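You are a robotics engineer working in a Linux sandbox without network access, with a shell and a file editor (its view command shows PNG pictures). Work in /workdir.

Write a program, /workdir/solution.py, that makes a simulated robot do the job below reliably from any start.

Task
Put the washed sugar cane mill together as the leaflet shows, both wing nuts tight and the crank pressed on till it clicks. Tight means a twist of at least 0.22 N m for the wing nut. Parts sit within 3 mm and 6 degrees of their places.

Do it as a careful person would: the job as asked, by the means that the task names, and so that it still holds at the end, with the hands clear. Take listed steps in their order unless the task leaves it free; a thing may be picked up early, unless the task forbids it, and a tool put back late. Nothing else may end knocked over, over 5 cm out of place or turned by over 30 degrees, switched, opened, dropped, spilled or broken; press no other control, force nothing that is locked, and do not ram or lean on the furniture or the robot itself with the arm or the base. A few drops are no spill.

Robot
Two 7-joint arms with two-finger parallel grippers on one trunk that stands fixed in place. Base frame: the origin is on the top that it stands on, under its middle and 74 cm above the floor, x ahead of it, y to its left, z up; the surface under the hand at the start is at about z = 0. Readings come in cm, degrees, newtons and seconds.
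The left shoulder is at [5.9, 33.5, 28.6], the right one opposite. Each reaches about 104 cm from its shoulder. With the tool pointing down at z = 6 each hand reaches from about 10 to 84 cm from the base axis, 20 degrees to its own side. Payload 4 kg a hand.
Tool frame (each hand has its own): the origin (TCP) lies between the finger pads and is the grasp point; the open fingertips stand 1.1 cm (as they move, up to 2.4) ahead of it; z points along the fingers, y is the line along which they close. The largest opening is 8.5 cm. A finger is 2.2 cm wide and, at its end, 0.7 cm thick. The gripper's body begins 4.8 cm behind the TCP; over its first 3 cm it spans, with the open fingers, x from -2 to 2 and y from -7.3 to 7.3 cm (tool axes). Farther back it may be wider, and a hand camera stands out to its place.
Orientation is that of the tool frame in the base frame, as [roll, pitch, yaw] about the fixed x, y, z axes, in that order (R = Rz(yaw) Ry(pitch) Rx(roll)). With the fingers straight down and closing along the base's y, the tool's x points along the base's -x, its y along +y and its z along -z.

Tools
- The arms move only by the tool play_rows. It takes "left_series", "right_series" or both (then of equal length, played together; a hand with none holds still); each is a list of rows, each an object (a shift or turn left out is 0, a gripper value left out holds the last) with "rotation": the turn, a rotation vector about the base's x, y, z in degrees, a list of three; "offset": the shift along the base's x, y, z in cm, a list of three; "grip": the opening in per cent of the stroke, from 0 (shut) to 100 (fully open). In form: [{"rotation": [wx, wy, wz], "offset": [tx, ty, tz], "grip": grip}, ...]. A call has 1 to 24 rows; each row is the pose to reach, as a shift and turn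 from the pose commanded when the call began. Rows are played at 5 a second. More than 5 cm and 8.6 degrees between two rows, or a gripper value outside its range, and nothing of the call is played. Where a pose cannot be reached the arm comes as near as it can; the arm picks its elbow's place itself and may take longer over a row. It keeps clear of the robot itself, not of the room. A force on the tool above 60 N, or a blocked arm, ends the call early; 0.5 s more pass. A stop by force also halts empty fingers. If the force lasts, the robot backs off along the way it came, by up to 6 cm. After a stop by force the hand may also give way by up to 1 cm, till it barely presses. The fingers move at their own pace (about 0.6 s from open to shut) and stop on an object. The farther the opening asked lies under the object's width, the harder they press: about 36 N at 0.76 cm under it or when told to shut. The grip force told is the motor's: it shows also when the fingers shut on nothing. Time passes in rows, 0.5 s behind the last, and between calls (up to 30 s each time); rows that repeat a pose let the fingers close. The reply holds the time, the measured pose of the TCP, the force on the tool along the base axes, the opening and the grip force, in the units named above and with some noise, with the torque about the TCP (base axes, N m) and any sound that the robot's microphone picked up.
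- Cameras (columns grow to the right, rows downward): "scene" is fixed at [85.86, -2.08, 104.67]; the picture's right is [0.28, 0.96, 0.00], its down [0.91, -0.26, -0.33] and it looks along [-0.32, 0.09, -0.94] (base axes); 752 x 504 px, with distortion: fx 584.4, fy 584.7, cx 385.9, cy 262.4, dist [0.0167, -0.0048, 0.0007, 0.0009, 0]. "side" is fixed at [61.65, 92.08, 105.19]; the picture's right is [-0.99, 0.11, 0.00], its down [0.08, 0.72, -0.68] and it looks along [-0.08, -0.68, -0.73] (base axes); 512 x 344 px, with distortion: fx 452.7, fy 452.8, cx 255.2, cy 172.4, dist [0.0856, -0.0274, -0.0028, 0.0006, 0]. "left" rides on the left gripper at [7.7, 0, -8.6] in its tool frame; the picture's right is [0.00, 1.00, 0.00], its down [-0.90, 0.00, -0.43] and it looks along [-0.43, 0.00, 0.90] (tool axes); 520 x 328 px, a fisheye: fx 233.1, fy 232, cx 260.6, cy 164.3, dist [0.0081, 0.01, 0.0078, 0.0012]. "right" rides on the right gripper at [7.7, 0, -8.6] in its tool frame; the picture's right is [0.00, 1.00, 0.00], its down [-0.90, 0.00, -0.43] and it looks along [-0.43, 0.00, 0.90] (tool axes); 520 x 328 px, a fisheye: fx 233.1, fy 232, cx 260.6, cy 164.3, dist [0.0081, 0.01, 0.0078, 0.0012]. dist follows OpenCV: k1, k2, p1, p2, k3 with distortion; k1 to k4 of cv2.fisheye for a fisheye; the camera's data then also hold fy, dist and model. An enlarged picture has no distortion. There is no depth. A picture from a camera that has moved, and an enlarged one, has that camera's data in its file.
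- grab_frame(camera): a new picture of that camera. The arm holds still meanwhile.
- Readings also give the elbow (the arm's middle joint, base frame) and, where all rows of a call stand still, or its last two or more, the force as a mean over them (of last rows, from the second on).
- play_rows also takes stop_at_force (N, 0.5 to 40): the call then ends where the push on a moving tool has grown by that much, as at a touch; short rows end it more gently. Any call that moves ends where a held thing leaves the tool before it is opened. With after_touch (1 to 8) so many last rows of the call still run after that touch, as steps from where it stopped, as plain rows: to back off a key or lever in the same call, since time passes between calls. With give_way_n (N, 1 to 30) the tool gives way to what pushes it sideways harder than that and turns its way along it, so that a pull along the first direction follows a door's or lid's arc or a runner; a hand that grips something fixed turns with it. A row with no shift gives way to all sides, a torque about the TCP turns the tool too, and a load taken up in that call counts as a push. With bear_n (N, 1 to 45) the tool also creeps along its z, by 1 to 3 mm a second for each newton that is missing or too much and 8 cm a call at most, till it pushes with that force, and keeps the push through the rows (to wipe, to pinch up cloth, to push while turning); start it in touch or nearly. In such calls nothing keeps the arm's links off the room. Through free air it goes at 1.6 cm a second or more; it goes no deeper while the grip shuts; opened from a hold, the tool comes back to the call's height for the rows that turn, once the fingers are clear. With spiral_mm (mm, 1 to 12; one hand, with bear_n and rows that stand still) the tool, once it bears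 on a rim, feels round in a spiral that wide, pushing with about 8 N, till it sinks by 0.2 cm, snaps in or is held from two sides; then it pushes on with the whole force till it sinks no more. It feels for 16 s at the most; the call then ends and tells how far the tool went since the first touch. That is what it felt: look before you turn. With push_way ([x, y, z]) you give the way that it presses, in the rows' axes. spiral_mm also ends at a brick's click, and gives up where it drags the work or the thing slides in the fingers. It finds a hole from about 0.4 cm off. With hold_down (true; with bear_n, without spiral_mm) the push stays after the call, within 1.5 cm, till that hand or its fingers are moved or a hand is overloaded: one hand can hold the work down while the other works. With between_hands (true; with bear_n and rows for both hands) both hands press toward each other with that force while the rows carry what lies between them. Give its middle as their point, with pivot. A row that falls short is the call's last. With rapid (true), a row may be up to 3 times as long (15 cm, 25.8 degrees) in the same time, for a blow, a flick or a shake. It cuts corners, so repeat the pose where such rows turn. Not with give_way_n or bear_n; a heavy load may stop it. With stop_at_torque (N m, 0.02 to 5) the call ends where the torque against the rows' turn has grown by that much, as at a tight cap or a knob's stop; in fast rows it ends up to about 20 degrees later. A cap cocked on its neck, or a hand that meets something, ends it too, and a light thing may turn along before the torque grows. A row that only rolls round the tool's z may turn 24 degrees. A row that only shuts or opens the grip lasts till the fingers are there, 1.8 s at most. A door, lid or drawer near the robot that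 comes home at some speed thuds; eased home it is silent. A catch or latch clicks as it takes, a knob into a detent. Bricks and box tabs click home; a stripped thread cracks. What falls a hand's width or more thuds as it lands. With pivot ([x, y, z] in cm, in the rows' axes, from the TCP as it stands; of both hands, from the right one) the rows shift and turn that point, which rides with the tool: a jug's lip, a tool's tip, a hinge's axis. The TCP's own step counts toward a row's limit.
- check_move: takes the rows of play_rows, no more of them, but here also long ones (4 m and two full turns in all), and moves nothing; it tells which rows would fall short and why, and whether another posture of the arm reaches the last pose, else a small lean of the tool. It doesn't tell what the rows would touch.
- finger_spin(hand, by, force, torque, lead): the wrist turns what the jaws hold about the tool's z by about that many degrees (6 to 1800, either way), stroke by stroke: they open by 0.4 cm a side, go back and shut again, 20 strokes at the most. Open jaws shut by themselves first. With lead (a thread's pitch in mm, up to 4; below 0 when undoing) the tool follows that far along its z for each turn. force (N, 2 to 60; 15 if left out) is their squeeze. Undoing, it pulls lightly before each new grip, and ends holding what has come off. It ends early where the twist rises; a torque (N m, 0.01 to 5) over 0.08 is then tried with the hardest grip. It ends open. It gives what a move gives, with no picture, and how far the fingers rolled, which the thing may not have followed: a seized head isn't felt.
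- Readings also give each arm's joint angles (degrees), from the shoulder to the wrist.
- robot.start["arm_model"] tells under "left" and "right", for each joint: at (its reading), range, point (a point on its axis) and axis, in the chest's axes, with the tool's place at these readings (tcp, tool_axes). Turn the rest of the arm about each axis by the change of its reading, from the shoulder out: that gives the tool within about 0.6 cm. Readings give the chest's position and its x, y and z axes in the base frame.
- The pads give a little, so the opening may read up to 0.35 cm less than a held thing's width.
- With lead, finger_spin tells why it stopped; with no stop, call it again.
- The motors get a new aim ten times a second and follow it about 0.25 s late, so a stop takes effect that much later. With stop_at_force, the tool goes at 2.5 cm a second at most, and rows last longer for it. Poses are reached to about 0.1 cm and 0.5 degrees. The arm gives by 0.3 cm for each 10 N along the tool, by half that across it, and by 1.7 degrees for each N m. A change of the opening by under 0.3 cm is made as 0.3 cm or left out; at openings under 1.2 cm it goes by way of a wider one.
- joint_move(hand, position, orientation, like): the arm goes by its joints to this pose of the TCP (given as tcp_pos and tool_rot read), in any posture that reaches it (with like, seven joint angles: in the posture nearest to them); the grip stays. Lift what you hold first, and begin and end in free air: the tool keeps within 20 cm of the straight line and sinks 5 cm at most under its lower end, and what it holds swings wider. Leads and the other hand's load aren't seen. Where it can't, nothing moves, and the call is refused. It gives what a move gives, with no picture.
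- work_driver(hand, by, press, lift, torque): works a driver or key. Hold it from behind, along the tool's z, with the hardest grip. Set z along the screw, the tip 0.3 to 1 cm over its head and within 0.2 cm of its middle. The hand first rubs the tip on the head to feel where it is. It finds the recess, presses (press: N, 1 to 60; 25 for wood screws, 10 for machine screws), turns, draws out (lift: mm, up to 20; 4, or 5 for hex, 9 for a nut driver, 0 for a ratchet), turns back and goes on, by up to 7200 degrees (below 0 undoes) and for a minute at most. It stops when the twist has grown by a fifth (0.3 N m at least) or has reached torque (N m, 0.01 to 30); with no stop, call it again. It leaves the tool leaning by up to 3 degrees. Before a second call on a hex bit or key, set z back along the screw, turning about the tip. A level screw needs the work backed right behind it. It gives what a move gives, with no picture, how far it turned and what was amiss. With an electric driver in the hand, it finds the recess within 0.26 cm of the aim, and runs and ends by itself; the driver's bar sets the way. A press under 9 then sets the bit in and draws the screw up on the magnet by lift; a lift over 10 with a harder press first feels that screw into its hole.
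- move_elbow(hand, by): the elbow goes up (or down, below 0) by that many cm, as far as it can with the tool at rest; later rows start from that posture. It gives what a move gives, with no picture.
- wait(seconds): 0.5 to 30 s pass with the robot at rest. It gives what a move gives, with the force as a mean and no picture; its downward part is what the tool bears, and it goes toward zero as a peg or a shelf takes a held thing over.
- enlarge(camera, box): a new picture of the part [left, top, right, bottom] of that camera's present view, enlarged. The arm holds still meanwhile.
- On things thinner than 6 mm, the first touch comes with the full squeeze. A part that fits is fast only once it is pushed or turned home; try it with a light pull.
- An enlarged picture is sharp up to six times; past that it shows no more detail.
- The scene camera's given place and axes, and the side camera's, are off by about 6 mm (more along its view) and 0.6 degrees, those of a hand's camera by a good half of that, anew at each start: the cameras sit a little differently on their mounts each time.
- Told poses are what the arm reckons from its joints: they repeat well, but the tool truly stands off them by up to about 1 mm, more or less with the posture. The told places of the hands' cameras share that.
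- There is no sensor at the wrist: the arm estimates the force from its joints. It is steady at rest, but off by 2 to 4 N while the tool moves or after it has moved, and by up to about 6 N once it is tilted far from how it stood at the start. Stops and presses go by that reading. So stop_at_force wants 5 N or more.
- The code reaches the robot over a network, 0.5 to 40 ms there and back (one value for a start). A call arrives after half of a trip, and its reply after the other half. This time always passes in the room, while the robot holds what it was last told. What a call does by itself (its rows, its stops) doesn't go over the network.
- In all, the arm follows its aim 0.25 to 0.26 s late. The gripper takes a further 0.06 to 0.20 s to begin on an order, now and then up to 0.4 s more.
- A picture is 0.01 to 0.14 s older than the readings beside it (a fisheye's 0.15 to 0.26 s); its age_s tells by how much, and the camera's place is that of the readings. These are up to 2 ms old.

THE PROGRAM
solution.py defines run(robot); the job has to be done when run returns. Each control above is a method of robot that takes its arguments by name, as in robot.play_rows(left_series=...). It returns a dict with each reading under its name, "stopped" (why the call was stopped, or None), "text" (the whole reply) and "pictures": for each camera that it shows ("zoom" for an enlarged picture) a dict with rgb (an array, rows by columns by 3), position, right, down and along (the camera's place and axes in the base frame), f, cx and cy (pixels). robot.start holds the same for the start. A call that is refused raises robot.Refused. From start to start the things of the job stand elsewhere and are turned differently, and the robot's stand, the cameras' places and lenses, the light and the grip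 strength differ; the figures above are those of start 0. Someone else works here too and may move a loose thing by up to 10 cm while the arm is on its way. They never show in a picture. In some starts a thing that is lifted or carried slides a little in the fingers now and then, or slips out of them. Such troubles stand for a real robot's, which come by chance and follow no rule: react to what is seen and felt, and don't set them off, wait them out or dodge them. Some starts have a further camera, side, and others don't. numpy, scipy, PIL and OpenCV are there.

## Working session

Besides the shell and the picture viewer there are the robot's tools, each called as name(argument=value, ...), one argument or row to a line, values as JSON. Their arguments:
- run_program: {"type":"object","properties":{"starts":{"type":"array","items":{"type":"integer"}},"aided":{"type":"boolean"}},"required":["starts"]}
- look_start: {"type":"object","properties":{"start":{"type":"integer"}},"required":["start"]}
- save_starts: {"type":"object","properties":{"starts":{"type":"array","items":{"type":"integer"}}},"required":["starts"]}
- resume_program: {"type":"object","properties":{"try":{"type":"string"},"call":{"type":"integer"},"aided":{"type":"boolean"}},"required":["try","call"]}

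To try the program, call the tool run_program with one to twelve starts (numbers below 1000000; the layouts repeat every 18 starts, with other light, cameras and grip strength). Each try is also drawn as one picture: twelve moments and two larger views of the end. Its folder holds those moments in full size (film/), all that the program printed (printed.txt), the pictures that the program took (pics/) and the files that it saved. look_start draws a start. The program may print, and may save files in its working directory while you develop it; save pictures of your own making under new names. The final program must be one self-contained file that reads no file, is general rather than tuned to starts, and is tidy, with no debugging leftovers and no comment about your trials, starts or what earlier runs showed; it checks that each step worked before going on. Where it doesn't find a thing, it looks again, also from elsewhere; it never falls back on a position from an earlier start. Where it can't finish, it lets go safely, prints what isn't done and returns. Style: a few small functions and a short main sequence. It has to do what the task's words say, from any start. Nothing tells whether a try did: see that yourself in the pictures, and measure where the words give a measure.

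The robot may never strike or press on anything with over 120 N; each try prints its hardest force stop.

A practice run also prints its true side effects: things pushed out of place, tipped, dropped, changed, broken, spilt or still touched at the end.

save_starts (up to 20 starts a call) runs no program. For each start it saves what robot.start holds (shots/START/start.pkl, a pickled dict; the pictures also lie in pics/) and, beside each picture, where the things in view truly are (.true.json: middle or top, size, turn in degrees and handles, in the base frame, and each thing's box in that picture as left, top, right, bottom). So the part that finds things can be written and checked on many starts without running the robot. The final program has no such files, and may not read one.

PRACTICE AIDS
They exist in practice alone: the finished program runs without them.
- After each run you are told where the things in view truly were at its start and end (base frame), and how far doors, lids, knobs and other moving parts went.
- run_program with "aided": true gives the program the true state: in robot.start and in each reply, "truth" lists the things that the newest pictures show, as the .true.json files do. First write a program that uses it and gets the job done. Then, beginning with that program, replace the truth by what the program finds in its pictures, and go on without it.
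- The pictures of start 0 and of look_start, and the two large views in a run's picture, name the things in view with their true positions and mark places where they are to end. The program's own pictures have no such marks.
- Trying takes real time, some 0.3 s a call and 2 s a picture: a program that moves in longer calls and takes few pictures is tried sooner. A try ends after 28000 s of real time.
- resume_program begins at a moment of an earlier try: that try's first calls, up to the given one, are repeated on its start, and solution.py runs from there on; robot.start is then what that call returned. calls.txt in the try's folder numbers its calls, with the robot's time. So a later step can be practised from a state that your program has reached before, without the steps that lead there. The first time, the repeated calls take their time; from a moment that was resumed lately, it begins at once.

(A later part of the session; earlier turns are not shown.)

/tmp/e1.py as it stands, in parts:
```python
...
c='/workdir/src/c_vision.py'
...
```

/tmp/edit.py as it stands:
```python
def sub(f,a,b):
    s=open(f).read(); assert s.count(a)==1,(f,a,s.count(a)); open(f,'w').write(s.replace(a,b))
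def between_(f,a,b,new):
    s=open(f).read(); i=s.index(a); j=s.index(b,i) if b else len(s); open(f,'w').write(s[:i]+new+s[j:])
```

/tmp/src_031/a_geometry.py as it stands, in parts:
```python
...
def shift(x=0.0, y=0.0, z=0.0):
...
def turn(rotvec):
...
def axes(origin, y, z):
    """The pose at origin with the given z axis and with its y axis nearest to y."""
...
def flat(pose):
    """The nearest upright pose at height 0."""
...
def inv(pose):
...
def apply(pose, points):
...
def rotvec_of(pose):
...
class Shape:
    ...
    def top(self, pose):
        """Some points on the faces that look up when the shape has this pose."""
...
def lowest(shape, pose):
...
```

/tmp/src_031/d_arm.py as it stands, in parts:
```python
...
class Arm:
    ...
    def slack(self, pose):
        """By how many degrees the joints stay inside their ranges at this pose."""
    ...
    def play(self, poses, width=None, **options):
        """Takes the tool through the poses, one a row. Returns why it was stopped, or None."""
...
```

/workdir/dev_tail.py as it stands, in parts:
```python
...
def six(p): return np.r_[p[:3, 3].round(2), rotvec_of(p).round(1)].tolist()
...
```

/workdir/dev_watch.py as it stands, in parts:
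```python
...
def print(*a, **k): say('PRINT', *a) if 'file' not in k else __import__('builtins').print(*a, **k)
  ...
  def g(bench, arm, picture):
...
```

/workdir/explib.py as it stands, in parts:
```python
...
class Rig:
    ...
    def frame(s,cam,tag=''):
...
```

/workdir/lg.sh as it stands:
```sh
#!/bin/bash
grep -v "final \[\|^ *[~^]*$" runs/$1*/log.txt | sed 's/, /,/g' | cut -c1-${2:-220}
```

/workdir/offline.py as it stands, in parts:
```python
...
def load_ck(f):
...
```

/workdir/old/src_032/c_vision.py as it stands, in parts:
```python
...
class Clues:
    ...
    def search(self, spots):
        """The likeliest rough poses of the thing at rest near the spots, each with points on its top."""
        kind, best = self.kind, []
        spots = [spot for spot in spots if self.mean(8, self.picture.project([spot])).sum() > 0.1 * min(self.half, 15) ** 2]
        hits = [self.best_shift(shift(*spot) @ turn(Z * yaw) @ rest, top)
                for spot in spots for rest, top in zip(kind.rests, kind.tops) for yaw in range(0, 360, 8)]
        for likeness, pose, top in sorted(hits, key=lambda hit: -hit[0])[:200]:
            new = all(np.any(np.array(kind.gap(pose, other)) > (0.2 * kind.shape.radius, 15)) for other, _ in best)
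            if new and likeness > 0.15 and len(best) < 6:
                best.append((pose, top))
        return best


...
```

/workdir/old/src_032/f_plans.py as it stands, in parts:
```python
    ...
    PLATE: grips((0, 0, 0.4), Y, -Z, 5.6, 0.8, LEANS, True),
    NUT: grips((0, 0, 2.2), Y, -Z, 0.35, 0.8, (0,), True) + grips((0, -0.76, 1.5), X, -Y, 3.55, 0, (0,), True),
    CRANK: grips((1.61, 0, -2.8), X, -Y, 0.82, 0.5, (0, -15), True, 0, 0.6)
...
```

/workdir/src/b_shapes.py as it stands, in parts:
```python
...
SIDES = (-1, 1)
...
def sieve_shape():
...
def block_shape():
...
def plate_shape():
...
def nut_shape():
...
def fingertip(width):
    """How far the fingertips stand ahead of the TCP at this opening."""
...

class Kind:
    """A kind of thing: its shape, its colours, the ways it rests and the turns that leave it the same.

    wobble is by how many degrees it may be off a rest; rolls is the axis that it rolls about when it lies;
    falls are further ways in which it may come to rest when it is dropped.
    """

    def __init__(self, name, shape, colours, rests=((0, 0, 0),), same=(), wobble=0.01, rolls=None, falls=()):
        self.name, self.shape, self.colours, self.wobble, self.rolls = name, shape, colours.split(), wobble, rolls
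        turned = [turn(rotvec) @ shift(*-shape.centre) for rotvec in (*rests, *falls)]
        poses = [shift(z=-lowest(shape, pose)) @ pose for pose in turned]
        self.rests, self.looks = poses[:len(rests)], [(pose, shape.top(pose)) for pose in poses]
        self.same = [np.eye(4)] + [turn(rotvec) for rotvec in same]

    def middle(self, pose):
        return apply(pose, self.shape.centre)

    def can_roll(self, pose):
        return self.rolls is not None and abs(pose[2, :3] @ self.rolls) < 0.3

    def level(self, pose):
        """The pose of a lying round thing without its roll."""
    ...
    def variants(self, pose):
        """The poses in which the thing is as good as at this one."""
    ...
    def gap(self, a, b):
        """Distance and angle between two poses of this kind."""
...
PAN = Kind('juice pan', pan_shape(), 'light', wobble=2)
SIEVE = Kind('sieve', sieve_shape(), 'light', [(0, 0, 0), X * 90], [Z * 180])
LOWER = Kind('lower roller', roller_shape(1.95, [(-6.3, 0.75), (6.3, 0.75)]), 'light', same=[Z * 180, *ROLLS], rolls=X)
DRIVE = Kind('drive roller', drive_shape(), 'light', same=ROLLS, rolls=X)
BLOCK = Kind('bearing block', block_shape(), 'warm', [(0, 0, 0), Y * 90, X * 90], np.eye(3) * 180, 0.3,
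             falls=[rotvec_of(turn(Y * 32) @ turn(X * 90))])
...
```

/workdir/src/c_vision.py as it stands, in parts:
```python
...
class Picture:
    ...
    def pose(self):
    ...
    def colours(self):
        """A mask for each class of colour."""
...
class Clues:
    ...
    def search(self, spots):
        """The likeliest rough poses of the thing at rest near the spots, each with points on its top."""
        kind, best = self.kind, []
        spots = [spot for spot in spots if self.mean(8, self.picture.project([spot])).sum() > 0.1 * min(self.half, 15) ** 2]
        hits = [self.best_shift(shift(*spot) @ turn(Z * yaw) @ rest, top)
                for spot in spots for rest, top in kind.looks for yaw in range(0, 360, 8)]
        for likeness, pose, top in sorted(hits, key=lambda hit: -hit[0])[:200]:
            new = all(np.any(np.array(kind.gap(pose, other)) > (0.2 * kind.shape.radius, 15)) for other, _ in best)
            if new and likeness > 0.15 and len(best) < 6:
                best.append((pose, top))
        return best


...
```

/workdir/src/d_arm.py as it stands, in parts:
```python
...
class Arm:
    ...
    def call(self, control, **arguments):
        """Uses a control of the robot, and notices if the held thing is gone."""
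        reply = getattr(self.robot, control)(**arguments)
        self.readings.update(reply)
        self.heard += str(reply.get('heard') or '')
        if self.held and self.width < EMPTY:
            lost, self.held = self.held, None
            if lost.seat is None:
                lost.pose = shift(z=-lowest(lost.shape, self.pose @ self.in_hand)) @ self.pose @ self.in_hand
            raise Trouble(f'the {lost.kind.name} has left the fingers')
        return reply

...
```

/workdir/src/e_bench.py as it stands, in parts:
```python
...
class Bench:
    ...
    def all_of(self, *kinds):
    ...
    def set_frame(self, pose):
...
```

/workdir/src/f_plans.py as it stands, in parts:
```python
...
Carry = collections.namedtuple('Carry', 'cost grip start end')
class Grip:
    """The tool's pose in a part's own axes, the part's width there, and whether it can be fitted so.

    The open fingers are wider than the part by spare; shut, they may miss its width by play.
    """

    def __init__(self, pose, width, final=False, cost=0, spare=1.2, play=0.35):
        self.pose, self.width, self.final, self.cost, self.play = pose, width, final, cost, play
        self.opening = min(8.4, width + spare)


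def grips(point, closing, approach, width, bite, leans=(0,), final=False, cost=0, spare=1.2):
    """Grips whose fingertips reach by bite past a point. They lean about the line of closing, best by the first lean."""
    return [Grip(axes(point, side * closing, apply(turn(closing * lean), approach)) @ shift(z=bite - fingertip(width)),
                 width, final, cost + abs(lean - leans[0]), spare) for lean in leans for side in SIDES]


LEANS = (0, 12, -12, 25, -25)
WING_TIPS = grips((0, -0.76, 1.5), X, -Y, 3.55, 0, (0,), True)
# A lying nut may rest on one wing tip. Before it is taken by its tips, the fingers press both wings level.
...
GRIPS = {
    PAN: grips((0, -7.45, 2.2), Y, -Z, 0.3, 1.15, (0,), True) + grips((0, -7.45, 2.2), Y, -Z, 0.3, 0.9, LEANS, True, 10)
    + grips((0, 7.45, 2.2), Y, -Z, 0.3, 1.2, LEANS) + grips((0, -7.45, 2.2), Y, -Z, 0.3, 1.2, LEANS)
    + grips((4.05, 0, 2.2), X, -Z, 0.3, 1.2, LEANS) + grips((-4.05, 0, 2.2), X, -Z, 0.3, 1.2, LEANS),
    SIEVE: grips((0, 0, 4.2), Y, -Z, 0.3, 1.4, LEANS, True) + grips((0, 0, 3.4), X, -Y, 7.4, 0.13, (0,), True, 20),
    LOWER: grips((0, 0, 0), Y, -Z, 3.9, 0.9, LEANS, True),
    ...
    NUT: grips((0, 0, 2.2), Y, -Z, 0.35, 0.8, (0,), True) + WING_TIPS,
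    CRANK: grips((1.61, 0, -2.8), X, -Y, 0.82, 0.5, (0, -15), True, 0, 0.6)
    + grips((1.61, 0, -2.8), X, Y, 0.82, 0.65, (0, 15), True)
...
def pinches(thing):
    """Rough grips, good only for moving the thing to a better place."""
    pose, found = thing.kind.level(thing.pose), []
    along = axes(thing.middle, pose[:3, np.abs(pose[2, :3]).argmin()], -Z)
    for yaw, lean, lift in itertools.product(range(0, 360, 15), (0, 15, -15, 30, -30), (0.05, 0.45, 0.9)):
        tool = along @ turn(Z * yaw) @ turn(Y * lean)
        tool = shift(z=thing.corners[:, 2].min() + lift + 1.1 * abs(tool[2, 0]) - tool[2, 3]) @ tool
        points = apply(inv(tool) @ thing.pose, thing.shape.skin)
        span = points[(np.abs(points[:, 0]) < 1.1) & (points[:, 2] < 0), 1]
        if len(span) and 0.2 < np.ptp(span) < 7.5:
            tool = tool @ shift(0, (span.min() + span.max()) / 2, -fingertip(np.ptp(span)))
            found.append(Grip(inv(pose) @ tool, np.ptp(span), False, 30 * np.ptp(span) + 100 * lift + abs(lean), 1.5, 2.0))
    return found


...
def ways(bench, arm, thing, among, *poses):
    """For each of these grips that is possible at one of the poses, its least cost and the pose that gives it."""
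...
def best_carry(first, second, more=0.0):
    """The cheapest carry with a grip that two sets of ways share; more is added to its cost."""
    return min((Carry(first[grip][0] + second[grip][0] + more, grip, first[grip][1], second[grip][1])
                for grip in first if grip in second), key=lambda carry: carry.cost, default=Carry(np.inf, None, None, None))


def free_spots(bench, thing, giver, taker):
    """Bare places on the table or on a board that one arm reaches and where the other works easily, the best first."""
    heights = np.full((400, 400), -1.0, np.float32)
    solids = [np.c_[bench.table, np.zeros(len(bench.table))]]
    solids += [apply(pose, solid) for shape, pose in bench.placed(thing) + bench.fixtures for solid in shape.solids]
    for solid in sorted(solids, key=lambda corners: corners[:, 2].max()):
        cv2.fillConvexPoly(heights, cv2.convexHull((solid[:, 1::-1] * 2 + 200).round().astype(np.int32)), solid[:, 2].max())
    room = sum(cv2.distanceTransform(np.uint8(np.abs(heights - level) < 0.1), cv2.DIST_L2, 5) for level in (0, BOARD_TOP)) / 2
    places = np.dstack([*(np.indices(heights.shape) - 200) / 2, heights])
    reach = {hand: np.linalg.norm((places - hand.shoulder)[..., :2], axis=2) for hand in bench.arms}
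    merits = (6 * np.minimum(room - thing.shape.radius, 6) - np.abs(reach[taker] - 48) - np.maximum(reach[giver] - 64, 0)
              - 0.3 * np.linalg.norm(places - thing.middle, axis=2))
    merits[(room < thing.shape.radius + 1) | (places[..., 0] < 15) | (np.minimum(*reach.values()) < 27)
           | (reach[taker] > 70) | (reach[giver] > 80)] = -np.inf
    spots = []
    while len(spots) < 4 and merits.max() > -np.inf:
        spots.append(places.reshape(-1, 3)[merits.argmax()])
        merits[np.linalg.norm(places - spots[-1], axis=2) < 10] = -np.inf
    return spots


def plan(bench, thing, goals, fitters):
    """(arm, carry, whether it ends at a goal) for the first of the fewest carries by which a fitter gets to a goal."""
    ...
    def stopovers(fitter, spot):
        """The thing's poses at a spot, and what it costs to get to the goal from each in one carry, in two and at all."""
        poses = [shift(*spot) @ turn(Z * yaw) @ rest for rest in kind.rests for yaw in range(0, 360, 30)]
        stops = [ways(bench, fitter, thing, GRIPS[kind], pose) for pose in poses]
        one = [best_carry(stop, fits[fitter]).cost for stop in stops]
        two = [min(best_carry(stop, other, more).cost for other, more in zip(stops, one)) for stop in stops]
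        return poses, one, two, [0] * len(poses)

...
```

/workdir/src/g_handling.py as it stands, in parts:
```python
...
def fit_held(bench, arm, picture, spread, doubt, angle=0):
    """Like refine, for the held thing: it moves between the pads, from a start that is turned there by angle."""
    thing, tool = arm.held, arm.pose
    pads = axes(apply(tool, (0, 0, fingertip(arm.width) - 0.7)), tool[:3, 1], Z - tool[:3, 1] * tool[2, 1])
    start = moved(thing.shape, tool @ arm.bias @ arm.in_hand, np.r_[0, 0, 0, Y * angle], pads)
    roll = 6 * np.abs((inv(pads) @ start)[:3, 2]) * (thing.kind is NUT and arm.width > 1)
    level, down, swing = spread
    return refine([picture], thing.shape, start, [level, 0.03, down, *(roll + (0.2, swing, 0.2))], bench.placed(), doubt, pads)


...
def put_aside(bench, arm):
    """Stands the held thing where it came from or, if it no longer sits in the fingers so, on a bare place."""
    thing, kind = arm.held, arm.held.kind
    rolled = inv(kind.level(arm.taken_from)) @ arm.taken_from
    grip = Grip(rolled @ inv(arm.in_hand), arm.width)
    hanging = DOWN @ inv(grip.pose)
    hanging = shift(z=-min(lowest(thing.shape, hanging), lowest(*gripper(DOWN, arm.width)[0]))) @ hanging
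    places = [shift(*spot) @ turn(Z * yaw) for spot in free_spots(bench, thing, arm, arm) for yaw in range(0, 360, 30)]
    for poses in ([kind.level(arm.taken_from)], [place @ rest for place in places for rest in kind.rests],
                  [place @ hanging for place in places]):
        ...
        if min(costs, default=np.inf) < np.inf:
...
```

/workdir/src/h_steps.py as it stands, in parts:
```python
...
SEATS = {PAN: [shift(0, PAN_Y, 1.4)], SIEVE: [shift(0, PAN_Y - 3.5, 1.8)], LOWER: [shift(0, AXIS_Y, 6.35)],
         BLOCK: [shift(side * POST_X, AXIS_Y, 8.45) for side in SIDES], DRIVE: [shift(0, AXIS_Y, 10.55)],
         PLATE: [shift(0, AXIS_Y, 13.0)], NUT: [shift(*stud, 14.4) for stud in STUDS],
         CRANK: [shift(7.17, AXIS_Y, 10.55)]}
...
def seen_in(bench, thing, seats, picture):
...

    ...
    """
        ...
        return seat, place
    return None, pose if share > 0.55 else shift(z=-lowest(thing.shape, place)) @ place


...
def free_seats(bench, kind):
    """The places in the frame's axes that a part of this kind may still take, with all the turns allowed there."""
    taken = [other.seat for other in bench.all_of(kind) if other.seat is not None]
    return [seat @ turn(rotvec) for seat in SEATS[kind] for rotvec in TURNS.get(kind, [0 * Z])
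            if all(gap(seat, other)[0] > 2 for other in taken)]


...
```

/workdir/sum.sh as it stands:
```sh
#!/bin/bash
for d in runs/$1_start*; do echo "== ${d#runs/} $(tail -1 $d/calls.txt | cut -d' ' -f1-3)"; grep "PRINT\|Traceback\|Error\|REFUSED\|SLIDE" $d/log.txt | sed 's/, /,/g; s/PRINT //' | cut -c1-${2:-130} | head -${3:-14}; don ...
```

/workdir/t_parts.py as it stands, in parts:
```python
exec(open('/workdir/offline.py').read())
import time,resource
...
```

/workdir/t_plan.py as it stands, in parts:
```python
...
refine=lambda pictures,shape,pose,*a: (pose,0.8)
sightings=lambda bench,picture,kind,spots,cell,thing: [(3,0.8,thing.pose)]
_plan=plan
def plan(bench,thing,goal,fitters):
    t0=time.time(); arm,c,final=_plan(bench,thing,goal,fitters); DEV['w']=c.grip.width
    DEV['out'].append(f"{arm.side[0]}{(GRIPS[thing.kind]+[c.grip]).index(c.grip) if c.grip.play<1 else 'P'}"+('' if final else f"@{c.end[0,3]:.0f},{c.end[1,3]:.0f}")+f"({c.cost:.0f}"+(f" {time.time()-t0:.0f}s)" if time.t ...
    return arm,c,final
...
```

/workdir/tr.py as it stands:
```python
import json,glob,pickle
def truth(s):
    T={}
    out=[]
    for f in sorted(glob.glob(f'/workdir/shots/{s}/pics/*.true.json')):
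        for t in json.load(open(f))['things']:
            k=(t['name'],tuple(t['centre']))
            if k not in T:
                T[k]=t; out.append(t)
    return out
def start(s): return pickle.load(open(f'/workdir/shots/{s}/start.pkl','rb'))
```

run_program(
  starts=[54,55,58,63],
  aided=true,
)

```text
start 54: the program ran to its end; ended at 255 s after 157 calls; force stops 0; side effects: none; picture: runs/033_start54/film.png
truly, at the start (base frame, cm): blue mill frame middle [46.1, -0.7, 7.6], turned 117.0 degrees; juice pan middle [74.0, -26.2, 1.9], turned -133.0 degrees; sieve plate middle [67.2, -13.4, 2.9], turned 135.0 degrees; grooved lower roller middle [24.7, 13.7, 2.8], turned -132.0 degrees; fluted drive roller middle [18.7, 9.0, 2.8], turned -131.0 degrees; brass bearing block middle [74.7, -16.9, 2.4], turned 35.0 degrees; brass bearing block middle [56.5, -15.2, 2.4], turned 155.0 degrees; blue top plate middle [54.3, -25.0, 1.6], turned 46.0 degrees; wing nut middle [25.3, 28.7, 1.6], turned 44.0 degrees; wing nut middle [30.7, 30.6, 1.6], turned 38.0 degrees; mill crank middle [34.7, 20.3, 2.1], turned -131.0 degrees; cane mill leaflet middle [22.2, -19.2, 13.3], turned 131.0 degrees; long dark parts board middle [26.2, 17.0, 0.8], turned 139.0 degrees; wide dark parts board middle [65.8, -22.6, 0.9], turned 135.0 degrees
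truly, at the end (base frame, cm): blue mill frame middle [46.1, -0.7, 7.6], turned 117.0 degrees; juice pan middle [74.0, -26.2, 1.9], turned -133.0 degrees; sieve plate middle [67.2, -13.4, 2.9], turned 135.0 degrees; grooved lower roller middle [24.7, 13.7, 2.8], turned -132.0 degrees; fluted drive roller middle [18.7, 9.0, 2.8], turned -131.0 degrees; brass bearing block middle [74.7, -16.9, 2.4], turned 35.0 degrees; brass bearing block middle [56.5, -15.2, 2.4], turned 155.0 degrees; blue top plate middle [54.3, -25.0, 1.6], turned 46.0 degrees; wing nut middle [49.6, 15.2, 0.7], turned 0.0 degrees; wing nut middle [31.1, 30.8, 1.5], turned 38.0 degrees; mill crank middle [34.7, 20.3, 2.1], turned -131.0 degrees; long dark parts board middle [26.2, 17.0, 0.8], turned 139.0 degrees; wide dark parts board middle [65.8, -22.6, 0.9], turned 135.0 degrees; cane mill leaflet middle [22.2, -19.2, 13.3], turned 131.0 degrees

start 55: the program ran to its end; ended at 237 s after 147 calls; force stops 0; side effects: none; picture: runs/033_start55/film.png
truly, at the start (base frame, cm): blue mill frame middle [50.2, -3.3, 7.6], turned 69.0 degrees; juice pan middle [53.4, -44.1, 1.9], turned 177.0 degrees; sieve plate middle [58.4, -28.8, 2.9], turned 92.0 degrees; grooved lower roller middle [49.2, 26.3, 2.8], turned 171.0 degrees; fluted drive roller middle [41.8, 28.4, 2.8], turned 172.0 degrees; brass bearing block middle [61.2, -37.2, 2.4], turned 15.0 degrees; brass bearing block middle [54.4, -16.6, 1.6], turned 83.0 degrees; blue top plate middle [43.4, -29.2, 2.0], turned 92.0 degrees; wing nut middle [57.4, 34.2, 1.9], turned 85.0 degrees; wing nut middle [63.8, 38.9, 0.7], turned -145.0 degrees; mill crank middle [60.4, 22.2, 2.1], turned 175.0 degrees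; long dark parts board middle [52.8, 27.0, 0.8], turned 85.0 degrees; wide dark parts board middle [51.1, -34.5, 0.9], turned 92.0 degrees; cane mill leaflet middle [20.6, 4.1, 13.3], turned 87.0 degrees
truly, at the end (base frame, cm): blue mill frame middle [50.2, -3.3, 7.6], turned 69.0 degrees; juice pan middle [53.4, -44.1, 1.9], turned 177.0 degrees; sieve plate middle [58.4, -28.8, 2.9], turned 92.0 degrees; grooved lower roller middle [49.2, 26.3, 2.8], turned 172.0 degrees; fluted drive roller middle [41.8, 28.4, 2.8], turned 174.0 degrees; brass bearing block middle [61.2, -37.2, 2.4], turned 15.0 degrees; brass bearing block middle [54.4, -16.6, 1.6], turned 83.0 degrees; blue top plate middle [43.4, -29.2, 2.0], turned 92.0 degrees; wing nut middle [57.4, 34.1, 1.9], turned 85.0 degrees; wing nut middle [51.6, 47.0, 0.7], turned -138.0 degrees; mill crank middle [60.4, 22.1, 2.1], turned 175.0 degrees; long dark parts board middle [52.8, 27.0, 0.8], turned 85.0 degrees

start 58: the program ran to its end; ended at 240 s after 153 calls; force stops 0; side effects: none; picture: runs/033_start58/film.png
truly, at the start (base frame, cm): blue mill frame middle [52.2, -6.7, 7.6], turned 103.0 degrees; juice pan middle [50.5, -40.3, 1.9], turned 90.0 degrees; sieve plate middle [58.0, -27.0, 2.9], turned 90.0 degrees; grooved lower roller middle [47.5, 25.5, 2.8], turned 179.0 degrees; fluted drive roller middle [40.0, 26.9, 2.8], turned -180.0 degrees; brass bearing block middle [54.3, -46.8, 1.6], turned 79.0 degrees; brass bearing block middle [52.3, -24.7, 2.4], turned 112.0 degrees; blue top plate middle [38.9, -28.2, 1.6], turned 137.0 degrees; wing nut middle [55.3, 31.5, 1.6], turned -87.0 degrees; wing nut middle [56.9, 41.3, 0.8], turned 154.0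 degrees; mill crank middle [59.1, 22.3, 2.1], turned 180.0 degrees; long dark parts board middle [51.0, 26.5, 0.8], turned 90.0 degrees; cane mill leaflet middle [19.2, -6.0, 13.3], turned 91.0 degrees; wide dark parts board middle [50.5, -32.5, 0.9], turned 90.0 degrees
truly, at the end (base frame, cm): blue mill frame middle [52.2, -6.7, 7.6], turned 103.0 degrees; juice pan middle [50.5, -40.3, 1.9], turned 90.0 degrees; sieve plate middle [58.0, -27.0, 2.9], turned 90.0 degrees; grooved lower roller middle [47.5, 25.5, 2.8], turned 179.0 degrees; fluted drive roller middle [40.0, 26.9, 2.8], turned -180.0 degrees; brass bearing block middle [54.3, -46.8, 1.6], turned 79.0 degrees; brass bearing block middle [52.3, -24.7, 2.4], turned 112.0 degrees; blue top plate middle [38.9, -28.2, 1.6], turned 137.0 degrees; wing nut middle [49.8, 48.8, 0.7], turned -61.0 degrees; wing nut middle [57.2, 41.3, 0.7], turned 154.0 degrees; mill crank middle [59.1, 22.3, 2.1], turned 180.0 degrees; long dark parts board middle [51.0, 26.5, 0.8], turned 90.0 degrees

start 63: the program ran to its end; ended at 232 s after 139 calls; force stops 0; side effects: none; picture: runs/033_start63/film.png
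truly, at the start (base frame, cm): blue mill frame middle [45.4, -4.1, 7.6], turned 140.0 degrees; juice pan middle [73.1, -33.7, 1.9], turned 169.0 degrees; sieve plate middle [69.0, -14.1, 2.9], turned 135.0 degrees; grooved lower roller middle [26.2, 15.8, 2.8], turned -121.0 degrees; fluted drive roller middle [21.4, 9.8, 2.8], turned -120.0 degrees; brass bearing block middle [66.6, -21.5, 2.4], turned 135.0 degrees; brass bearing block middle [53.9, -12.3, 1.6], turned -48.0 degrees; blue top plate middle [54.7, -26.1, 2.0], turned -41.0 degrees; wing nut middle [24.2, 26.9, 1.6], turned -99.0 degrees; wing nut middle [28.1, 30.9, 1.6], turned 122.0 degrees; mill crank middle [34.4, 24.5, 2.1], turned -118.0 degrees; cane mill leaflet middle [23.6, -24.8, 13.3], turned 134.0 degrees; long dark parts board middle [26.9, 19.4, 0.8], turned 152.0 degrees; wide dark parts board middle [67.7, -23.3, 0.9], turned 135.0 degrees
truly, at the end (base frame, cm): blue mill frame middle [45.4, -4.1, 7.6], turned 140.0 degrees; juice pan middle [73.1, -33.7, 1.9], turned 169.0 degrees; sieve plate middle [69.0, -14.1, 2.9], turned 135.0 degrees; grooved lower roller middle [26.2, 15.8, 2.8], turned -121.0 degrees; fluted drive roller middle [21.4, 9.8, 2.8], turned -120.0 degrees; brass bearing block middle [66.6, -21.5, 2.4], turned 135.0 degrees; brass bearing block middle [53.9, -12.3, 1.6], turned -48.0 degrees; blue top plate middle [54.7, -26.1, 2.0], turned -41.0 degrees; wing nut middle [24.1, 27.1, 1.5], turned -99.0 degrees; wing nut middle [28.0, 31.2, 1.5], turned 122.0 degrees; mill crank middle [34.4, 24.5, 2.1], turned -118.0 degrees; long dark parts board middle [26.9, 19.4, 0.8], turned 152.0 degrees
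```

```bash
cd /workdir && ./sum.sh 033 150 12; ./lg.sh 033_start63 190 | tail -22
```

```text
== 033_start54 157 255.0 s
[74 164s] roll before [0.0,0.0,2.1] final True
[96 182s] SLIDE wing nut [0.1,-0.01,0.41] down in tool [-0.0,-0.0,1.0] at [31.0,30.0,6.0] 37.0 68 lift
[96 182s] in hand [0.05,0.0,-0.0,-0.1,-0.1,0.1] 3.61
[100 186s] SLIDE wing nut [-0.03,0.07,-0.25] down in tool [-0.0,-0.0,1.0] at [31.0,30.0,3.0] 37.0 90 set_down
[110 197s] roll before [-0.0,0.0,18.4] final False
[119 206s] in hand [-0.64,0.33,0.03,7.8,15.5,-4.3] 1.77
[131 220s] roll before [-0.0,0.0,19.5] final True
[151 235s] in hand [0.08,0.45,0.07,17.7,-0.1,-0.1] 3.56
== 033_start55 147 236.5 s
[76 157s] roll before [0.0,0.0,0.0] final False
[85 165s] in hand [0.0,-0.0,-0.0,0.0,-0.0,0.0] 1.93
[97 177s] roll before [-0.0,0.0,-19.3] final True
[117 193s] in hand [0.12,0.48,0.08,18.2,-0.1,0.0] 3.52
[129 204s] roll before [-0.0,-0.0,0.0] final True
[141 214s] in hand [0.01,0.01,0.0,-0.0,0.0,0.0] 0.4
== 033_start58 153 239.7 s
[76 166s] roll before [-0.0,-0.0,-3.6] final True
[96 181s] in hand [0.13,-0.45,0.08,-17.9,-0.1,0.2] 3.52
[107 195s] roll before [-0.0,0.0,-5.3] final False
[116 204s] in hand [-0.03,-0.0,0.0,-0.0,0.9,0.0] 2.08
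[127 218s] roll before [0.0,-0.0,8.5] final True
[147 234s] in hand [0.14,-0.47,0.08,-18.7,0.0,0.1] 3.52
== 033_start63 139 231.9 s
[74 168s] roll before [0.0,-0.0,-0.3] final True
[96 186s] in hand [0.11,-0.4,0.07,-15.4,0.1,-0.0] 3.52
[110 201s] roll before [0.0,0.0,14.6] final True
[133 222s] in hand [0.09,0.48,0.09,17.8,-0.0,-0.1] 3.52
[90 181s]    reach_for ['wing nut'] moved [0.0,-0.0,-0.01,-0.0,-0.0,-0.0] share 0.83 fig 12 err [-0.05,0.01,-0.07] yaw -99.0/-99.0 tilt 89.8/90 (call 90)
[93 183s]    shut to 3.52 [0.5,-0.5,3.3]
[95 185s]    held wing nut moved [2.6,0.1,-0.1] [0.11,0.02,0.01] fig 13 toolerr [-0.09,0.01,-0.04] bias 0.11 err [-0.09,-0.06,0.04] yaw -99.5/-99.0 tilt 90.0/90 (call 92)
[96 186s] taken wing nut width 3.52 force 35.4 [1.2,0.0,0.7] in hand [0.11,-0.4,0.07,-15.4,0.1,-0.0]
[96 186s] PRINT in hand [0.11,-0.4,0.07,-15.4,0.1,-0.0] 3.52
[100 190s] let go at [35.52,-10.49,1.66,68.9,86.5,103.4] z 1.66 force [1.2,-1.9,4.2]
[110 199s] sightings wing nut [(2.35,0.68),(2.31,0.67),(1.42,0.34),(1.03,0.23),(0.63,0.13),(0.48,0.21)] err [0.02,0.04,-0.02] yaw 123.6/122.0 tilt 89.9/90 (call 110)
[110 201s] plan wing nut right grip 3 final True pick [71.0,66.0,45.0,-0.0,68.0,-143.0] put [-14.0,65.0,100.0,68.0,96.0,14.0] [45.75,-11.82,14.4]
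[110 201s] PRINT roll before [0.0,0.0,14.6] final True
[119 210s]    <genexpr> ['wing nut'] moved [0.02,-0.02,0.02,3.8,0.2,-1.5] share 0.65 fig 15 err [0.05,0.03,-0.0] yaw 122.1/122.0 tilt 90.2/90 (call 119)
[119 210s]    <genexpr> ['wing nut'] moved [0.02,-0.02,0.02,33.0,-0.1,-1.5] share 0.65 fig 16 err [0.05,0.03,-0.0] yaw 122.1/122.0 tilt 90.3/90 (call 119)
[119 210s]    reach_for ['wing nut'] moved [0.02,-0.0,-0.03,-0.2,-0.0,-0.1] share 0.79 fig 17 err [0.06,0.04,-0.03] yaw 122.0/122.0 tilt 90.2/90 (call 119)
[127 216s]    <genexpr> ['wing nut'] moved [0.02,0.49,-0.03,-17.9,-0.0,-0.1] share 0.79 fig 18 err [0.12,0.07,-0.06] yaw 121.9/122.0 tilt 90.2/90 (call 127)
[127 217s]    <genexpr> ['wing nut'] moved [0.02,0.49,-0.03,-17.9,-0.0,-0.1] share 0.79 fig 19 err [0.12,0.07,-0.06] yaw 121.9/122.0 tilt 90.2/90 (call 127)
[127 217s]    reach_for ['wing nut'] moved [0.0,0.0,-0.01,0.0,-0.0,-0.0] share 0.79 fig 20 err [0.12,0.07,-0.07] yaw 121.9/122.0 tilt 90.2/90 (call 127)
[130 219s]    shut to 3.52 [0.2,1.2,0.4]
[132 220s]    held wing nut moved [-0.0,-0.0,-0.1] [0.09,0.0,0.01] fig 21 toolerr [-0.08,-0.04,0.03] bias 0.05 err [0.15,0.07,-0.03] yaw 121.6/122.0 tilt 90.1/90 (call 132)
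[133 222s] taken wing nut width 3.52 force 35.7 [1.3,-0.7,-0.6] in hand [0.09,0.48,0.09,17.8,-0.0,-0.1]
[133 222s] PRINT in hand [0.09,0.48,0.09,17.8,-0.0,-0.1] 3.52
[137 226s] let go at [36.45,-14.5,1.54,91.2,-0.3,-28.2] z 1.55 force [0.8,0.1,1.8]
[139 227s] CHECKPOINT end
[139 227s] cpu 69.622272695
```

```bash
cd /workdir && cp old/src_032/g_handling.py old/src_032/f_plans.py src/ && python3 - <<'E'
exec(open('/tmp/edit.py').read())
f='src/b_shapes.py'
between_(f,'''    wobble is by how many degrees''','''        self.same = ''','''    wobble is by how many degrees it may be off a rest; rolls is the axis that it rolls about when it lies;
    stands are the ways to set it down, if these aren't just its rests.
    """

    def __init__(self, name, shape, colours, rests=(UPRIGHT,), same=(), wobble=0.01, rolls=None, stands=None):
        self.name, self.shape, self.colours, self.wobble, self.rolls = name, shape, colours.split(), wobble, rolls
        self.rests, self.stands = ([grounded(shape, turn(rotvec) @ shift(*-shape.centre)) for rotvec in rotvecs]
                                   for rotvecs in (rests, stands or rests))
        self.tops = [shape.top(rest) for rest in self.rests]
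''')
sub(f,"class Kind:","UPRIGHT = 0 * Z\n\n\nclass Kind:")
between_(f,"SIEVE = Kind","LOWER = ","SIEVE = Kind('sieve', sieve_shape(), 'light', [UPRIGHT, X * 90], [Z * 180], stands=[X * 90])\n")
between_(f,"BLOCK = Kind","CRANK = ","""BLOCK = Kind('bearing block', block_shape(), 'warm', [UPRIGHT, Y * 90, X * 90, rotvec_of(turn(Y * 32) @ turn(X * 90))],
             np.eye(3) * 180, 0.3, stands=[UPRIGHT, Y * 90, X * 90])
PLATE = Kind('top plate', plate_shape(), 'blue', [UPRIGHT, X * 36, X * 180], [Z * 180], 2, stands=[UPRIGHT])
# A nut that is set down at a slant of 27 degrees settles upright.
NUT = Kind('wing nut', nut_shape(), 'light', [UPRIGHT, X * 90, X * 121, X * 180, Y * 49], [Z * 180], 1, Z,
           [UPRIGHT, X * 27, X * 90])
""")
open('src/a_geometry.py','a').write('''

def grounded(shape, pose):
    """The pose, raised or lowered so that the shape touches the table."""
    return shift(z=-lowest(shape, pose)) @ pose
''')
sub('src/c_vision.py',"for rest, top in kind.looks for yaw","for rest, top in zip(kind.rests, kind.tops) for yaw")
sub('src/d_arm.py',"shift(z=-lowest(lost.shape, self.pose @ self.in_hand)) @ self.pose @ self.in_hand","grounded(lost.shape, self.pose @ self.in_hand)")
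sub('src/h_steps.py',"shift(z=-lowest(thing.shape, place)) @ place","grounded(thing.shape, place)")
sub('src/h_steps.py',"TURNS.get(kind, [0 * Z])","TURNS.get(kind, [UPRIGHT])")
f='src/f_plans.py'
sub(f,"X, -Y, 3.55, 0, (0,), True),","X, -Y, 3.55, 0),")
sub(f,"for rest in kind.rests for yaw","for rest in kind.stands for yaw")
f='src/g_handling.py'
sub(f,"for rest in kind.rests]","for rest in kind.stands]")
sub(f,"""    roll = 6 * np.abs((inv(pads) @ start)[:3, 2]) * (thing.kind is NUT and arm.width > 1)
""","")
sub(f,"[level, 0.03, down, *(roll + (0.2, swing, 0.2))]","[level, 0.03, down, 0.2, swing, 0.2]")
E
time python3 t_plan.py NUT 0 1 2 3 4 5 6 7 8 9 10 11 12 13 14 15 16 17 2>&1 | cut -c1-170
```

```text
0 yaw 117 | nut r2@54,-40(160 4s) r1(55) | nut lP@50,17(393) l2@51,16(138) l0(55) rows 500 slack (8, 'left', [-5.0, 11.0, 132.0, -1.0, 41.0, -5.0])
1 yaw 69 | nut lP@51,46(417) l2@52,47(133) l0(55) | nut l0(41) rows 393 slack (10, 'left', [17.0, 27.0, 120.0, -50.0, 24.0, 92.0])
2 yaw 128 | nut r2@54,-40(139 4s) r0(55) | nut lP@47,15(411) l2@48,16(144) l0(55) rows 504 slack (3, 'left', [-18.0, 40.0, 137.0, 32.0, 33.0, 4.0])
3 yaw 164 | nut r2@49,13(163) l0(53) | nut r0(40) rows 434 slack (8, 'left', [-21.0, 16.0, 132.0, 10.0, 51.0, 17.0])
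4 yaw 102 | nut lP@48,48(312) l2@50,49(139) l0(57) | nut l2@52,47(132) l0(55) rows 475 slack (10, 'left', [45.0, 62.0, 67.0, -40.0, 102.0, 146.0])
5 yaw 99 | nut lP@47,56(307) l2@47,57(136) l0(54) | nut l2@49,54(159) l0(55) rows 455 slack (7, 'left', [19.0, 45.0, 90.0, 0.0, 45.0, -156.0])
6 yaw 127 | nut lP@50,15(401) l2@50,14(138) l0(55) | nut r0(39) rows 399 slack (5, 'left', [-12.0, 40.0, 135.0, 23.0, 35.0, 4.0])
7 yaw 73 | nut lP@51,48(302) l2@52,49(132) l0(55) | nut l2@53,45(146) l0(55) rows 471 slack (8, 'left', [46.0, 78.0, 50.0, -39.0, 104.0, 146.0])
8 yaw 97 | nut l2@44,63(148) l0(54) | nut l3@44,61(170 5s) l2@44,63(136) l0(54) rows 456 slack (12, 'left', [67.0, 72.0, 70.0, -46.0, 88.0, 151.0])
9 yaw 140 | nut r2@47,15(148) l0(54) | nut r2@47,16(144) l0(54) rows 529 slack (7, 'right', [79.0, 63.0, 96.0, -89.0, 61.0, 156.0])
10 yaw 126 | nut r2@50,14(207) l0(78) | nut r2@50,14(229) l0(78) rows 524 slack (7, 'left', [-8.0, 39.0, 122.0, -87.0, 21.0, 44.0])
11 yaw 125 | nut r2@51,15(240) l0(77) | nut !!! no hand has a grip for the wing nut @[22. 38.  1.] rows 272 slack (7, 'left', [-3.0, 16.0, 133.0, 12.0, 49.0, 18.0])
12 yaw 153 | nut r2@31,-3(144) r0(67) | nut r2@31,-3(151) r0(67) rows 536 slack (1, 'right', [27.0, 15.0, 108.0, 31.0, 63.0, 162.0])
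13 yaw 110 | nut r2@49,13(154) l0(54) | nut lP@30,-6(470) l0(54) rows 520 slack (4, 'right', [77.0, 62.0, 99.0, -93.0, 60.0, 159.0])
14 yaw 112 | nut lP@50,52(435) l2@51,51(141) l0(56) | nut l0(42) rows 387 slack (12, 'left', [-7.0, 72.0, 70.0, 46.0, 88.0, -151.0])
15 yaw 152 | nut lP@50,16(396) l2@50,15(138) l0(55) | nut r2@49,14(185) l0(54) rows 497 slack (7, 'right', [77.0, 63.0, 96.0, -92.0, 60.0, 156.0])
16 yaw 109 | nut l2@47,58(141) l0(54) | nut lP@46,58(444) l2@47,58(137) l0(55) rows 455 slack (10, 'left', [61.0, 70.0, 78.0, -50.0, 82.0, 153.0])
17 yaw 126 | nut r2@47,16(247) l0(54) | nut r2@47,16(229) l0(54) rows 520 slack (7, 'left', [-3.0, 11.0, 133.0, -0.0, 41.0, -3.0])
real	2m45.101s
user	2m44.778s
sys	0m0.183s
```

```bash
cd /workdir && cat > /tmp/t.py <<'E'
exec(open('/workdir/offline.py').read())
b=load_ck('benches/11.pkl'); b.misses=[]
for kind in (PAN,SIEVE,LOWER,BLOCK,DRIVE,PLATE):
    for t,s in zip(b.all_of(kind),SEATS[kind]): t.seat=s
b.set_frame(b.frame.pose)
n=b.all_of(NUT); print([t.middle.round(1) for t in n])
n[0].seat=SEATS[NUT][0]; b.set_frame(b.frame.pose); t=n[1]
for arm in b.arms:
    w=ways(b,arm,t,GRIPS[NUT],t.pose); print(arm.side,[(GRIPS[NUT].index(g),round(c[0])) for g,c in w.items()], len(ways(b,arm,t,pinches(t),t.pose)))
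    print([round(arm.slack(v@g.pose)) for v in NUT.variants(t.pose) for g in GRIPS[NUT][2:]])
    for f in b.arms: print('  ',f.side,np.round(free_spots(b,t,arm,f)).tolist())
E
python3 /tmp/t.py
```

```text
[array([25.2, 27.6,  1.6]), array([22.3, 38.2,  0.7])]
left [] 24
[-57, -57, -36, -36]
   left [[50.0, 16.0, 0.0], [31.0, -8.0, 0.0], [58.0, 8.0, 0.0], [15.0, 2.0, 0.0]]
   right [[25.0, 14.0, 1.0], [15.0, 2.0, 0.0], [38.0, 8.0, 0.0], [28.0, -3.0, 0.0]]
right [] 84
[31, 31, -27, -27]
   left [[50.0, 16.0, 0.0], [31.0, -8.0, 0.0], [15.0, 2.0, 0.0], [58.0, 8.0, 0.0]]
   right [[54.0, -41.0, 0.0], [59.0, -22.0, 1.0], [25.0, 14.0, 1.0], [50.0, -51.0, 0.0]]
```

```bash
cd /workdir && cat >> /tmp/t.py <<'E'
for k in (0,1):
  n[0].seat=SEATS[NUT][k]; b.set_frame(b.frame.pose)
  goals=[b.frame.pose@s for s in free_seats(b,NUT)]
  for arm in b.arms: print(k,arm.side,[(round(c[0])) for g,c in ways(b,arm,t,GRIPS[NUT][:2],*goals).items()])
  try: a,c,f=plan(b,t,goals,b.arms); print(a.side,c.cost,six(c.end))
  except Trouble as e: print(e)
print(t.pose.round(2))
E
python3 /tmp/t.py | tail -11
```

```text
   right [[54.0, -41.0, 0.0], [59.0, -22.0, 1.0], [25.0, 14.0, 1.0], [50.0, -51.0, 0.0]]
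0 left [26, 26]
0 right [25, 25]
no hand has a grip for the wing nut
1 left [26, 26]
1 right [26, 26]
no hand has a grip for the wing nut
[[ 0.45 -0.5  -0.74 23.13]
 [-0.89 -0.16 -0.43 38.68]
 [ 0.1   0.85 -0.51  1.29]
 [ 0.    0.    0.    1.  ]]
```

```bash
cd /workdir && python3 - <<'E'
exec(open('/tmp/edit.py').read())
sub('src/b_shapes.py',"[UPRIGHT, X * 27, X * 90])","[UPRIGHT, X * 27, X * 90, X * 121])")
sub('src/f_plans.py',"- 0.3 * np.linalg.norm(places - thing.middle, axis=2))","- (2 if thing.kind is NUT else 0.3) * np.linalg.norm(places - thing.middle, axis=2))")
sub('t_plan.py','''f"@{c.end[0,3]:.0f},{c.end[1,3]:.0f}")''','''f"@{c.end[0,3]:.0f},{c.end[1,3]:.0f}d{gap(c.end,c.start)[0]:.0f}")''')
sub('t_plan.py',"sightings=lambda bench,picture,kind,spots,cell,thing: [(3,0.8,thing.pose)]","""def sightings(bench,picture,kind,spots,cell,thing):
    p=thing.pose
    if kind is NUT and p[2,2]>0.8: p=shift(z=bench.level(p[:3,3]))@flat(p)
    return [(3,0.8,p)]""")
E
(python3 t_plan.py NUT 0 1 2 3 4 5 6 7 8 > /tmp/p1.txt 2>&1 &  python3 t_plan.py NUT 9 10 11 12 13 14 15 16 17 > /tmp/p2.txt 2>&1; wait); cat /tmp/p1.txt /tmp/p2.txt | sed 's/ rows.*//'
```

```text
0 yaw 117 | nut r2@42,28d13(230) l0(55) | nut lP@32,26d9(498) r0(39)
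1 yaw 69 | nut lP@59,45d9(415) l2@59,46d1(133) l0(36) | nut l0(40)
2 yaw 128 | nut r2@40,10d24(148 4s) l0(50) | nut lP@33,30d13(495) r0(43)
3 yaw 164 | nut r2@44,15d23(179) l0(47) | nut r0(40)
4 yaw 102 | nut lP@53,29d4(380) l2@54,31d2(206) l0(36) | nut l2@55,46d6(130) l0(36)
5 yaw 99 | nut lP@55,38d5(318) l2@56,39d2(153) l0(36) | nut l2@53,54d5(153) l0(36)
6 yaw 127 | nut lP@50,15d36(401) l2@50,14d1(138) l0(37) | nut r0(39)
7 yaw 73 | nut lP@61,29d2(297) l2@62,29d1(131) l0(36) | nut l2@57,46d5(144) l0(36)
8 yaw 97 | nut l2@51,62d9(140) l0(36) | nut l3@44,61d13(170 4s) l2@44,63d2(136) l0(37)
9 yaw 140 | nut r2@46,16d24(147) l0(44) | nut r2@46,16d24(144) l0(45)
10 yaw 126 | nut lP@49,14d22(421 6s) l2@50,15d2(137) l0(37) | nut lP@50,16d35(417 5s) l2@50,15d1(138) l0(37)
11 yaw 125 | nut r2@50,15d29(195) l0(39) | nut lP@35,28d17(326 6s) lP@35,28d1(223 9s) lP@49,16d19(409) l2@51,16d1(135) l0(37)
12 yaw 153 | nut r2@31,-1d30(150) r0(47) | nut r2@31,-1d35(156) r0(47)
13 yaw 110 | nut r2@49,13d28(154) l0(40) | nut lP@34,27d16(497) r0(39)
14 yaw 112 | nut lP@50,52d8(435) l2@51,51d2(141) l0(37) | nut l0(42)
15 yaw 152 | nut lP@34,29d19(507) r0(39) | nut r2@49,14d29(231) l0(41)
16 yaw 109 | nut l2@54,42d2(145) l0(37) | nut lP@51,57d9(436) l2@52,57d1(127) l0(36)
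17 yaw 126 | nut r2@47,16d24(247) l0(44) | nut r2@46,15d25(158) l0(47)
```

```bash
cd /workdir && python3 - <<'E'
exec(open('/tmp/edit.py').read())
f='src/f_plans.py'
between_(f,"    The open fingers are wider","LEANS = ",'''    The open fingers are wider than the part by spare; shut, they may miss its width by play.
    The part is carried no farther than far with it.
    """

    def __init__(self, pose, width, final=False, cost=0, spare=1.2, play=0.35, far=np.inf):
        self.pose, self.width, self.final, self.cost, self.play, self.far = pose, width, final, cost, play, far
        self.opening = min(8.4, width + spare)


def grips(point, closing, approach, width, bite, leans=(0,), final=False, cost=0, **more):
    """Grips whose fingertips reach by bite past a point. They lean about the line of closing, best by the first lean."""
    return [Grip(axes(point, side * closing, apply(turn(closing * lean), approach)) @ shift(z=bite - fingertip(width)),
                 width, final, cost + abs(lean - leans[0]), **more) for lean in leans for side in SIDES]


''')
sub(f,"X, -Y, 3.55, 0),","X, -Y, 3.55, 0, far=10),")
sub(f,"(0, -15), True, 0, 0.6)","(0, -15), True, spare=0.6)")
sub(f,"points = apply(inv(tool) @ thing.pose, thing.shape.skin)","points = apply(inv(tool) @ pose, thing.shape.skin)")
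sub(f,"30 * np.ptp(span) + 100 * lift","100 * (np.ptp(span) + lift)")
between_(f,"    return min((Carry(first","def free_spots",'''    carries = [Carry(first[grip][0] + second[grip][0] + more, grip, first[grip][1], second[grip][1])
               for grip in first if grip in second and gap(first[grip][1], second[grip][1])[0] < grip.far]
    return min(carries, key=lambda carry: carry.cost, default=Carry(np.inf, None, None, None))


''')
sub('t_plan.py',"if c.grip.play<1 else 'P'}","if c.grip.play<1 else 'P%.1f'%c.grip.width}")
E
(python3 t_plan.py NUT,CRANK,BLOCK 0 1 2 3 4 5 6 7 8 > /tmp/p1.txt 2>&1 &  python3 t_plan.py NUT,CRANK,BLOCK 9 10 11 12 13 14 15 16 17 > /tmp/p2.txt 2>&1; wait); cat /tmp/p1.txt /tmp/p2.txt | sed 's/ rows.*//; s/ H[0-9].*//; s/yaw [0-9]* //; s/| block [lr][01]([0-9]*) //g'
```

```text
0 | nut lP1.6@32,26d6(764 5s) r0(39) | nut lP1.6@32,26d9(770) r0(39) | crank l0(119) H-1.2 lean 24 r-1.2 gap 4.4 holder (90, 'cam', np.float64(1.0), 'room', np.float64(0.9))
1 | nut lP0.9@59,46d10(605) l2@59,46d1(132) l0(36) | nut l0(40) | crank l0(95) H-1.2 lean 24 r-1.2 gap 3.8 holder (90, 'cam', np.float64(1.0), 'room', np.float64(0.9))
2 | nut lP1.5@49,15d27(749 6s) l2@48,16d1(149) l0(40) | nut lP1.6@33,30d13(777) r0(43) | crank l0(121) H-1.2 lean 24 r-1.2 gap 3.8 holder (90, 'cam', np.float64(1.0), 'room', np.float64(0.9))
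3 | nut lP1.5@45,14d24(756 5s) l2@45,15d1(157) l0(43) | nut r0(40) | crank l3(160) H-0.9 lean 24 r-0.9 gap 2.0 holder (105, 'cam', np.float64(-1.0), 'room', np.float64(0.9))
4 | nut lP2.2@53,29d4(683) l2@54,31d2(206) l0(36) | nut l2@55,46d6(130) l0(36) | crank l0(97) H-1.2 lean 24 r-1.2 gap 3.8 holder (90, 'cam', np.float64(1.0), 'room', np.float64(0.9))
5 | block l19@53,-27d20(169) r0(72) | nut lP2.2@55,38d5(621) l2@56,39d2(153) l0(36) | nut l2@53,54d5(153) l0(36) | crank l0(96) H-1.2 lean 24 r-1.2 gap 3.8 holder (90, 'cam', np.float64(1.0), 'room', np.float64(0.9))
6 | nut lP2.1@50,15d36(703) l2@50,14d1(138) l0(37) | nut r0(39) | crank l0(120) H-1.2 lean 24 r-1.2 gap 3.8 holder (90, 'cam', np.float64(1.0), 'room', np.float64(0.9))
7 | nut lP2.2@61,29d2(600) l2@62,29d1(131) l0(36) | nut l2@57,46d5(144) l0(36) | crank l0(96) H-1.2 lean 24 r-1.2 gap 3.8 holder (90, 'cam', np.float64(1.0), 'room', np.float64(0.9))
8 | nut l2@51,62d9(140) l0(36) | nut lP1.2@43,62d14(675 5s) l2@44,63d1(135) l0(37) | crank l0(98) H-1.2 lean 24 r-1.2 gap 3.8 holder (90, 'cam', np.float64(1.0), 'room', np.float64(0.9))
9 | block r4@54,-40d27(139) r0(71) | nut lP1.5@48,15d25(750 6s) l2@48,16d1(151) l0(40) | nut lP1.6@33,27d6(830 5s) r0(39) | crank l0(124) H-1.2 lean 24 r-1.2 gap 3.8 holder (90, 'cam', np.float64(1.0), 'room', np.float64(0.9))
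10 | block r15@54,-41d37(297) r0(71) | nut lP1.6@32,26d4(801 6s) r0(40) | nut lP2.2@50,16d35(729 5s) l2@50,15d1(138) l0(37) | crank l0(119) H-1.2 lean 24 r-1.2 gap 3.8 holder (90, 'cam', np.float64(1.0), 'room', np.float64(0.9))
11 | nut lP1.6@35,28d11(770 5s) l0(59) | nut lP1.6@35,29d16(641 7s) lP1.1@50,16d19(657) l2@51,16d1(135) l0(37) | crank l0(118) H-1.2 lean 24 r-1.2 gap 3.8 holder (90, 'cam', np.float64(1.0), 'room', np.float64(0.9))
12 | nut lP1.6@32,27d5(769 5s) r0(39) | nut lP2.2@48,19d27(733 6s) l2@49,17d1(145) l0(40) | crank l0(122) H-1.2 lean 24 r-1.2 gap 3.8 holder (90, 'cam', np.float64(1.0), 'room', np.float64(0.9))
13 | nut lP2.2@49,12d28(756 6s) l2@50,13d2(168) l0(37) | nut lP1.6@34,29d16(780) r0(41) | crank l0(115) H-1.2 lean 24 r-1.2 gap 3.8 holder (90, 'cam', np.float64(1.0), 'room', np.float64(0.9))
14 | nut lP1.2@49,51d8(667) l2@51,51d1(136) l0(37) | nut l0(42) | crank l0(97) H-1.2 lean 24 r-1.2 gap 3.8 holder (90, 'cam', np.float64(1.0), 'room', np.float64(0.9))
15 | nut lP1.6@34,29d19(778) r0(39) | nut lP1.6@34,29d8(765 4s) r0(40) | crank l0(120) H-1.2 lean 24 r-1.2 gap 3.8 holder (90, 'cam', np.float64(1.0), 'room', np.float64(0.9))
16 | nut l2@54,42d2(145) l0(37) | nut lP1.2@51,57d9(656) l2@52,57d1(127) l0(36) | crank l0(97) H-1.2 lean 24 r-1.2 gap 3.8 holder (90, 'cam', np.float64(1.0), 'room', np.float64(0.9))
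17 | block r15@53,-43d30(196) r0(71) | nut r2@33,28d6(197) r0(36) | nut r2@33,28d10(180) r0(36) | crank l0(120) H-1.2 lean 24 r-1.2 gap 3.8 holder (90, 'cam', np.float64(1.0), 'room', np.float64(0.9))
```

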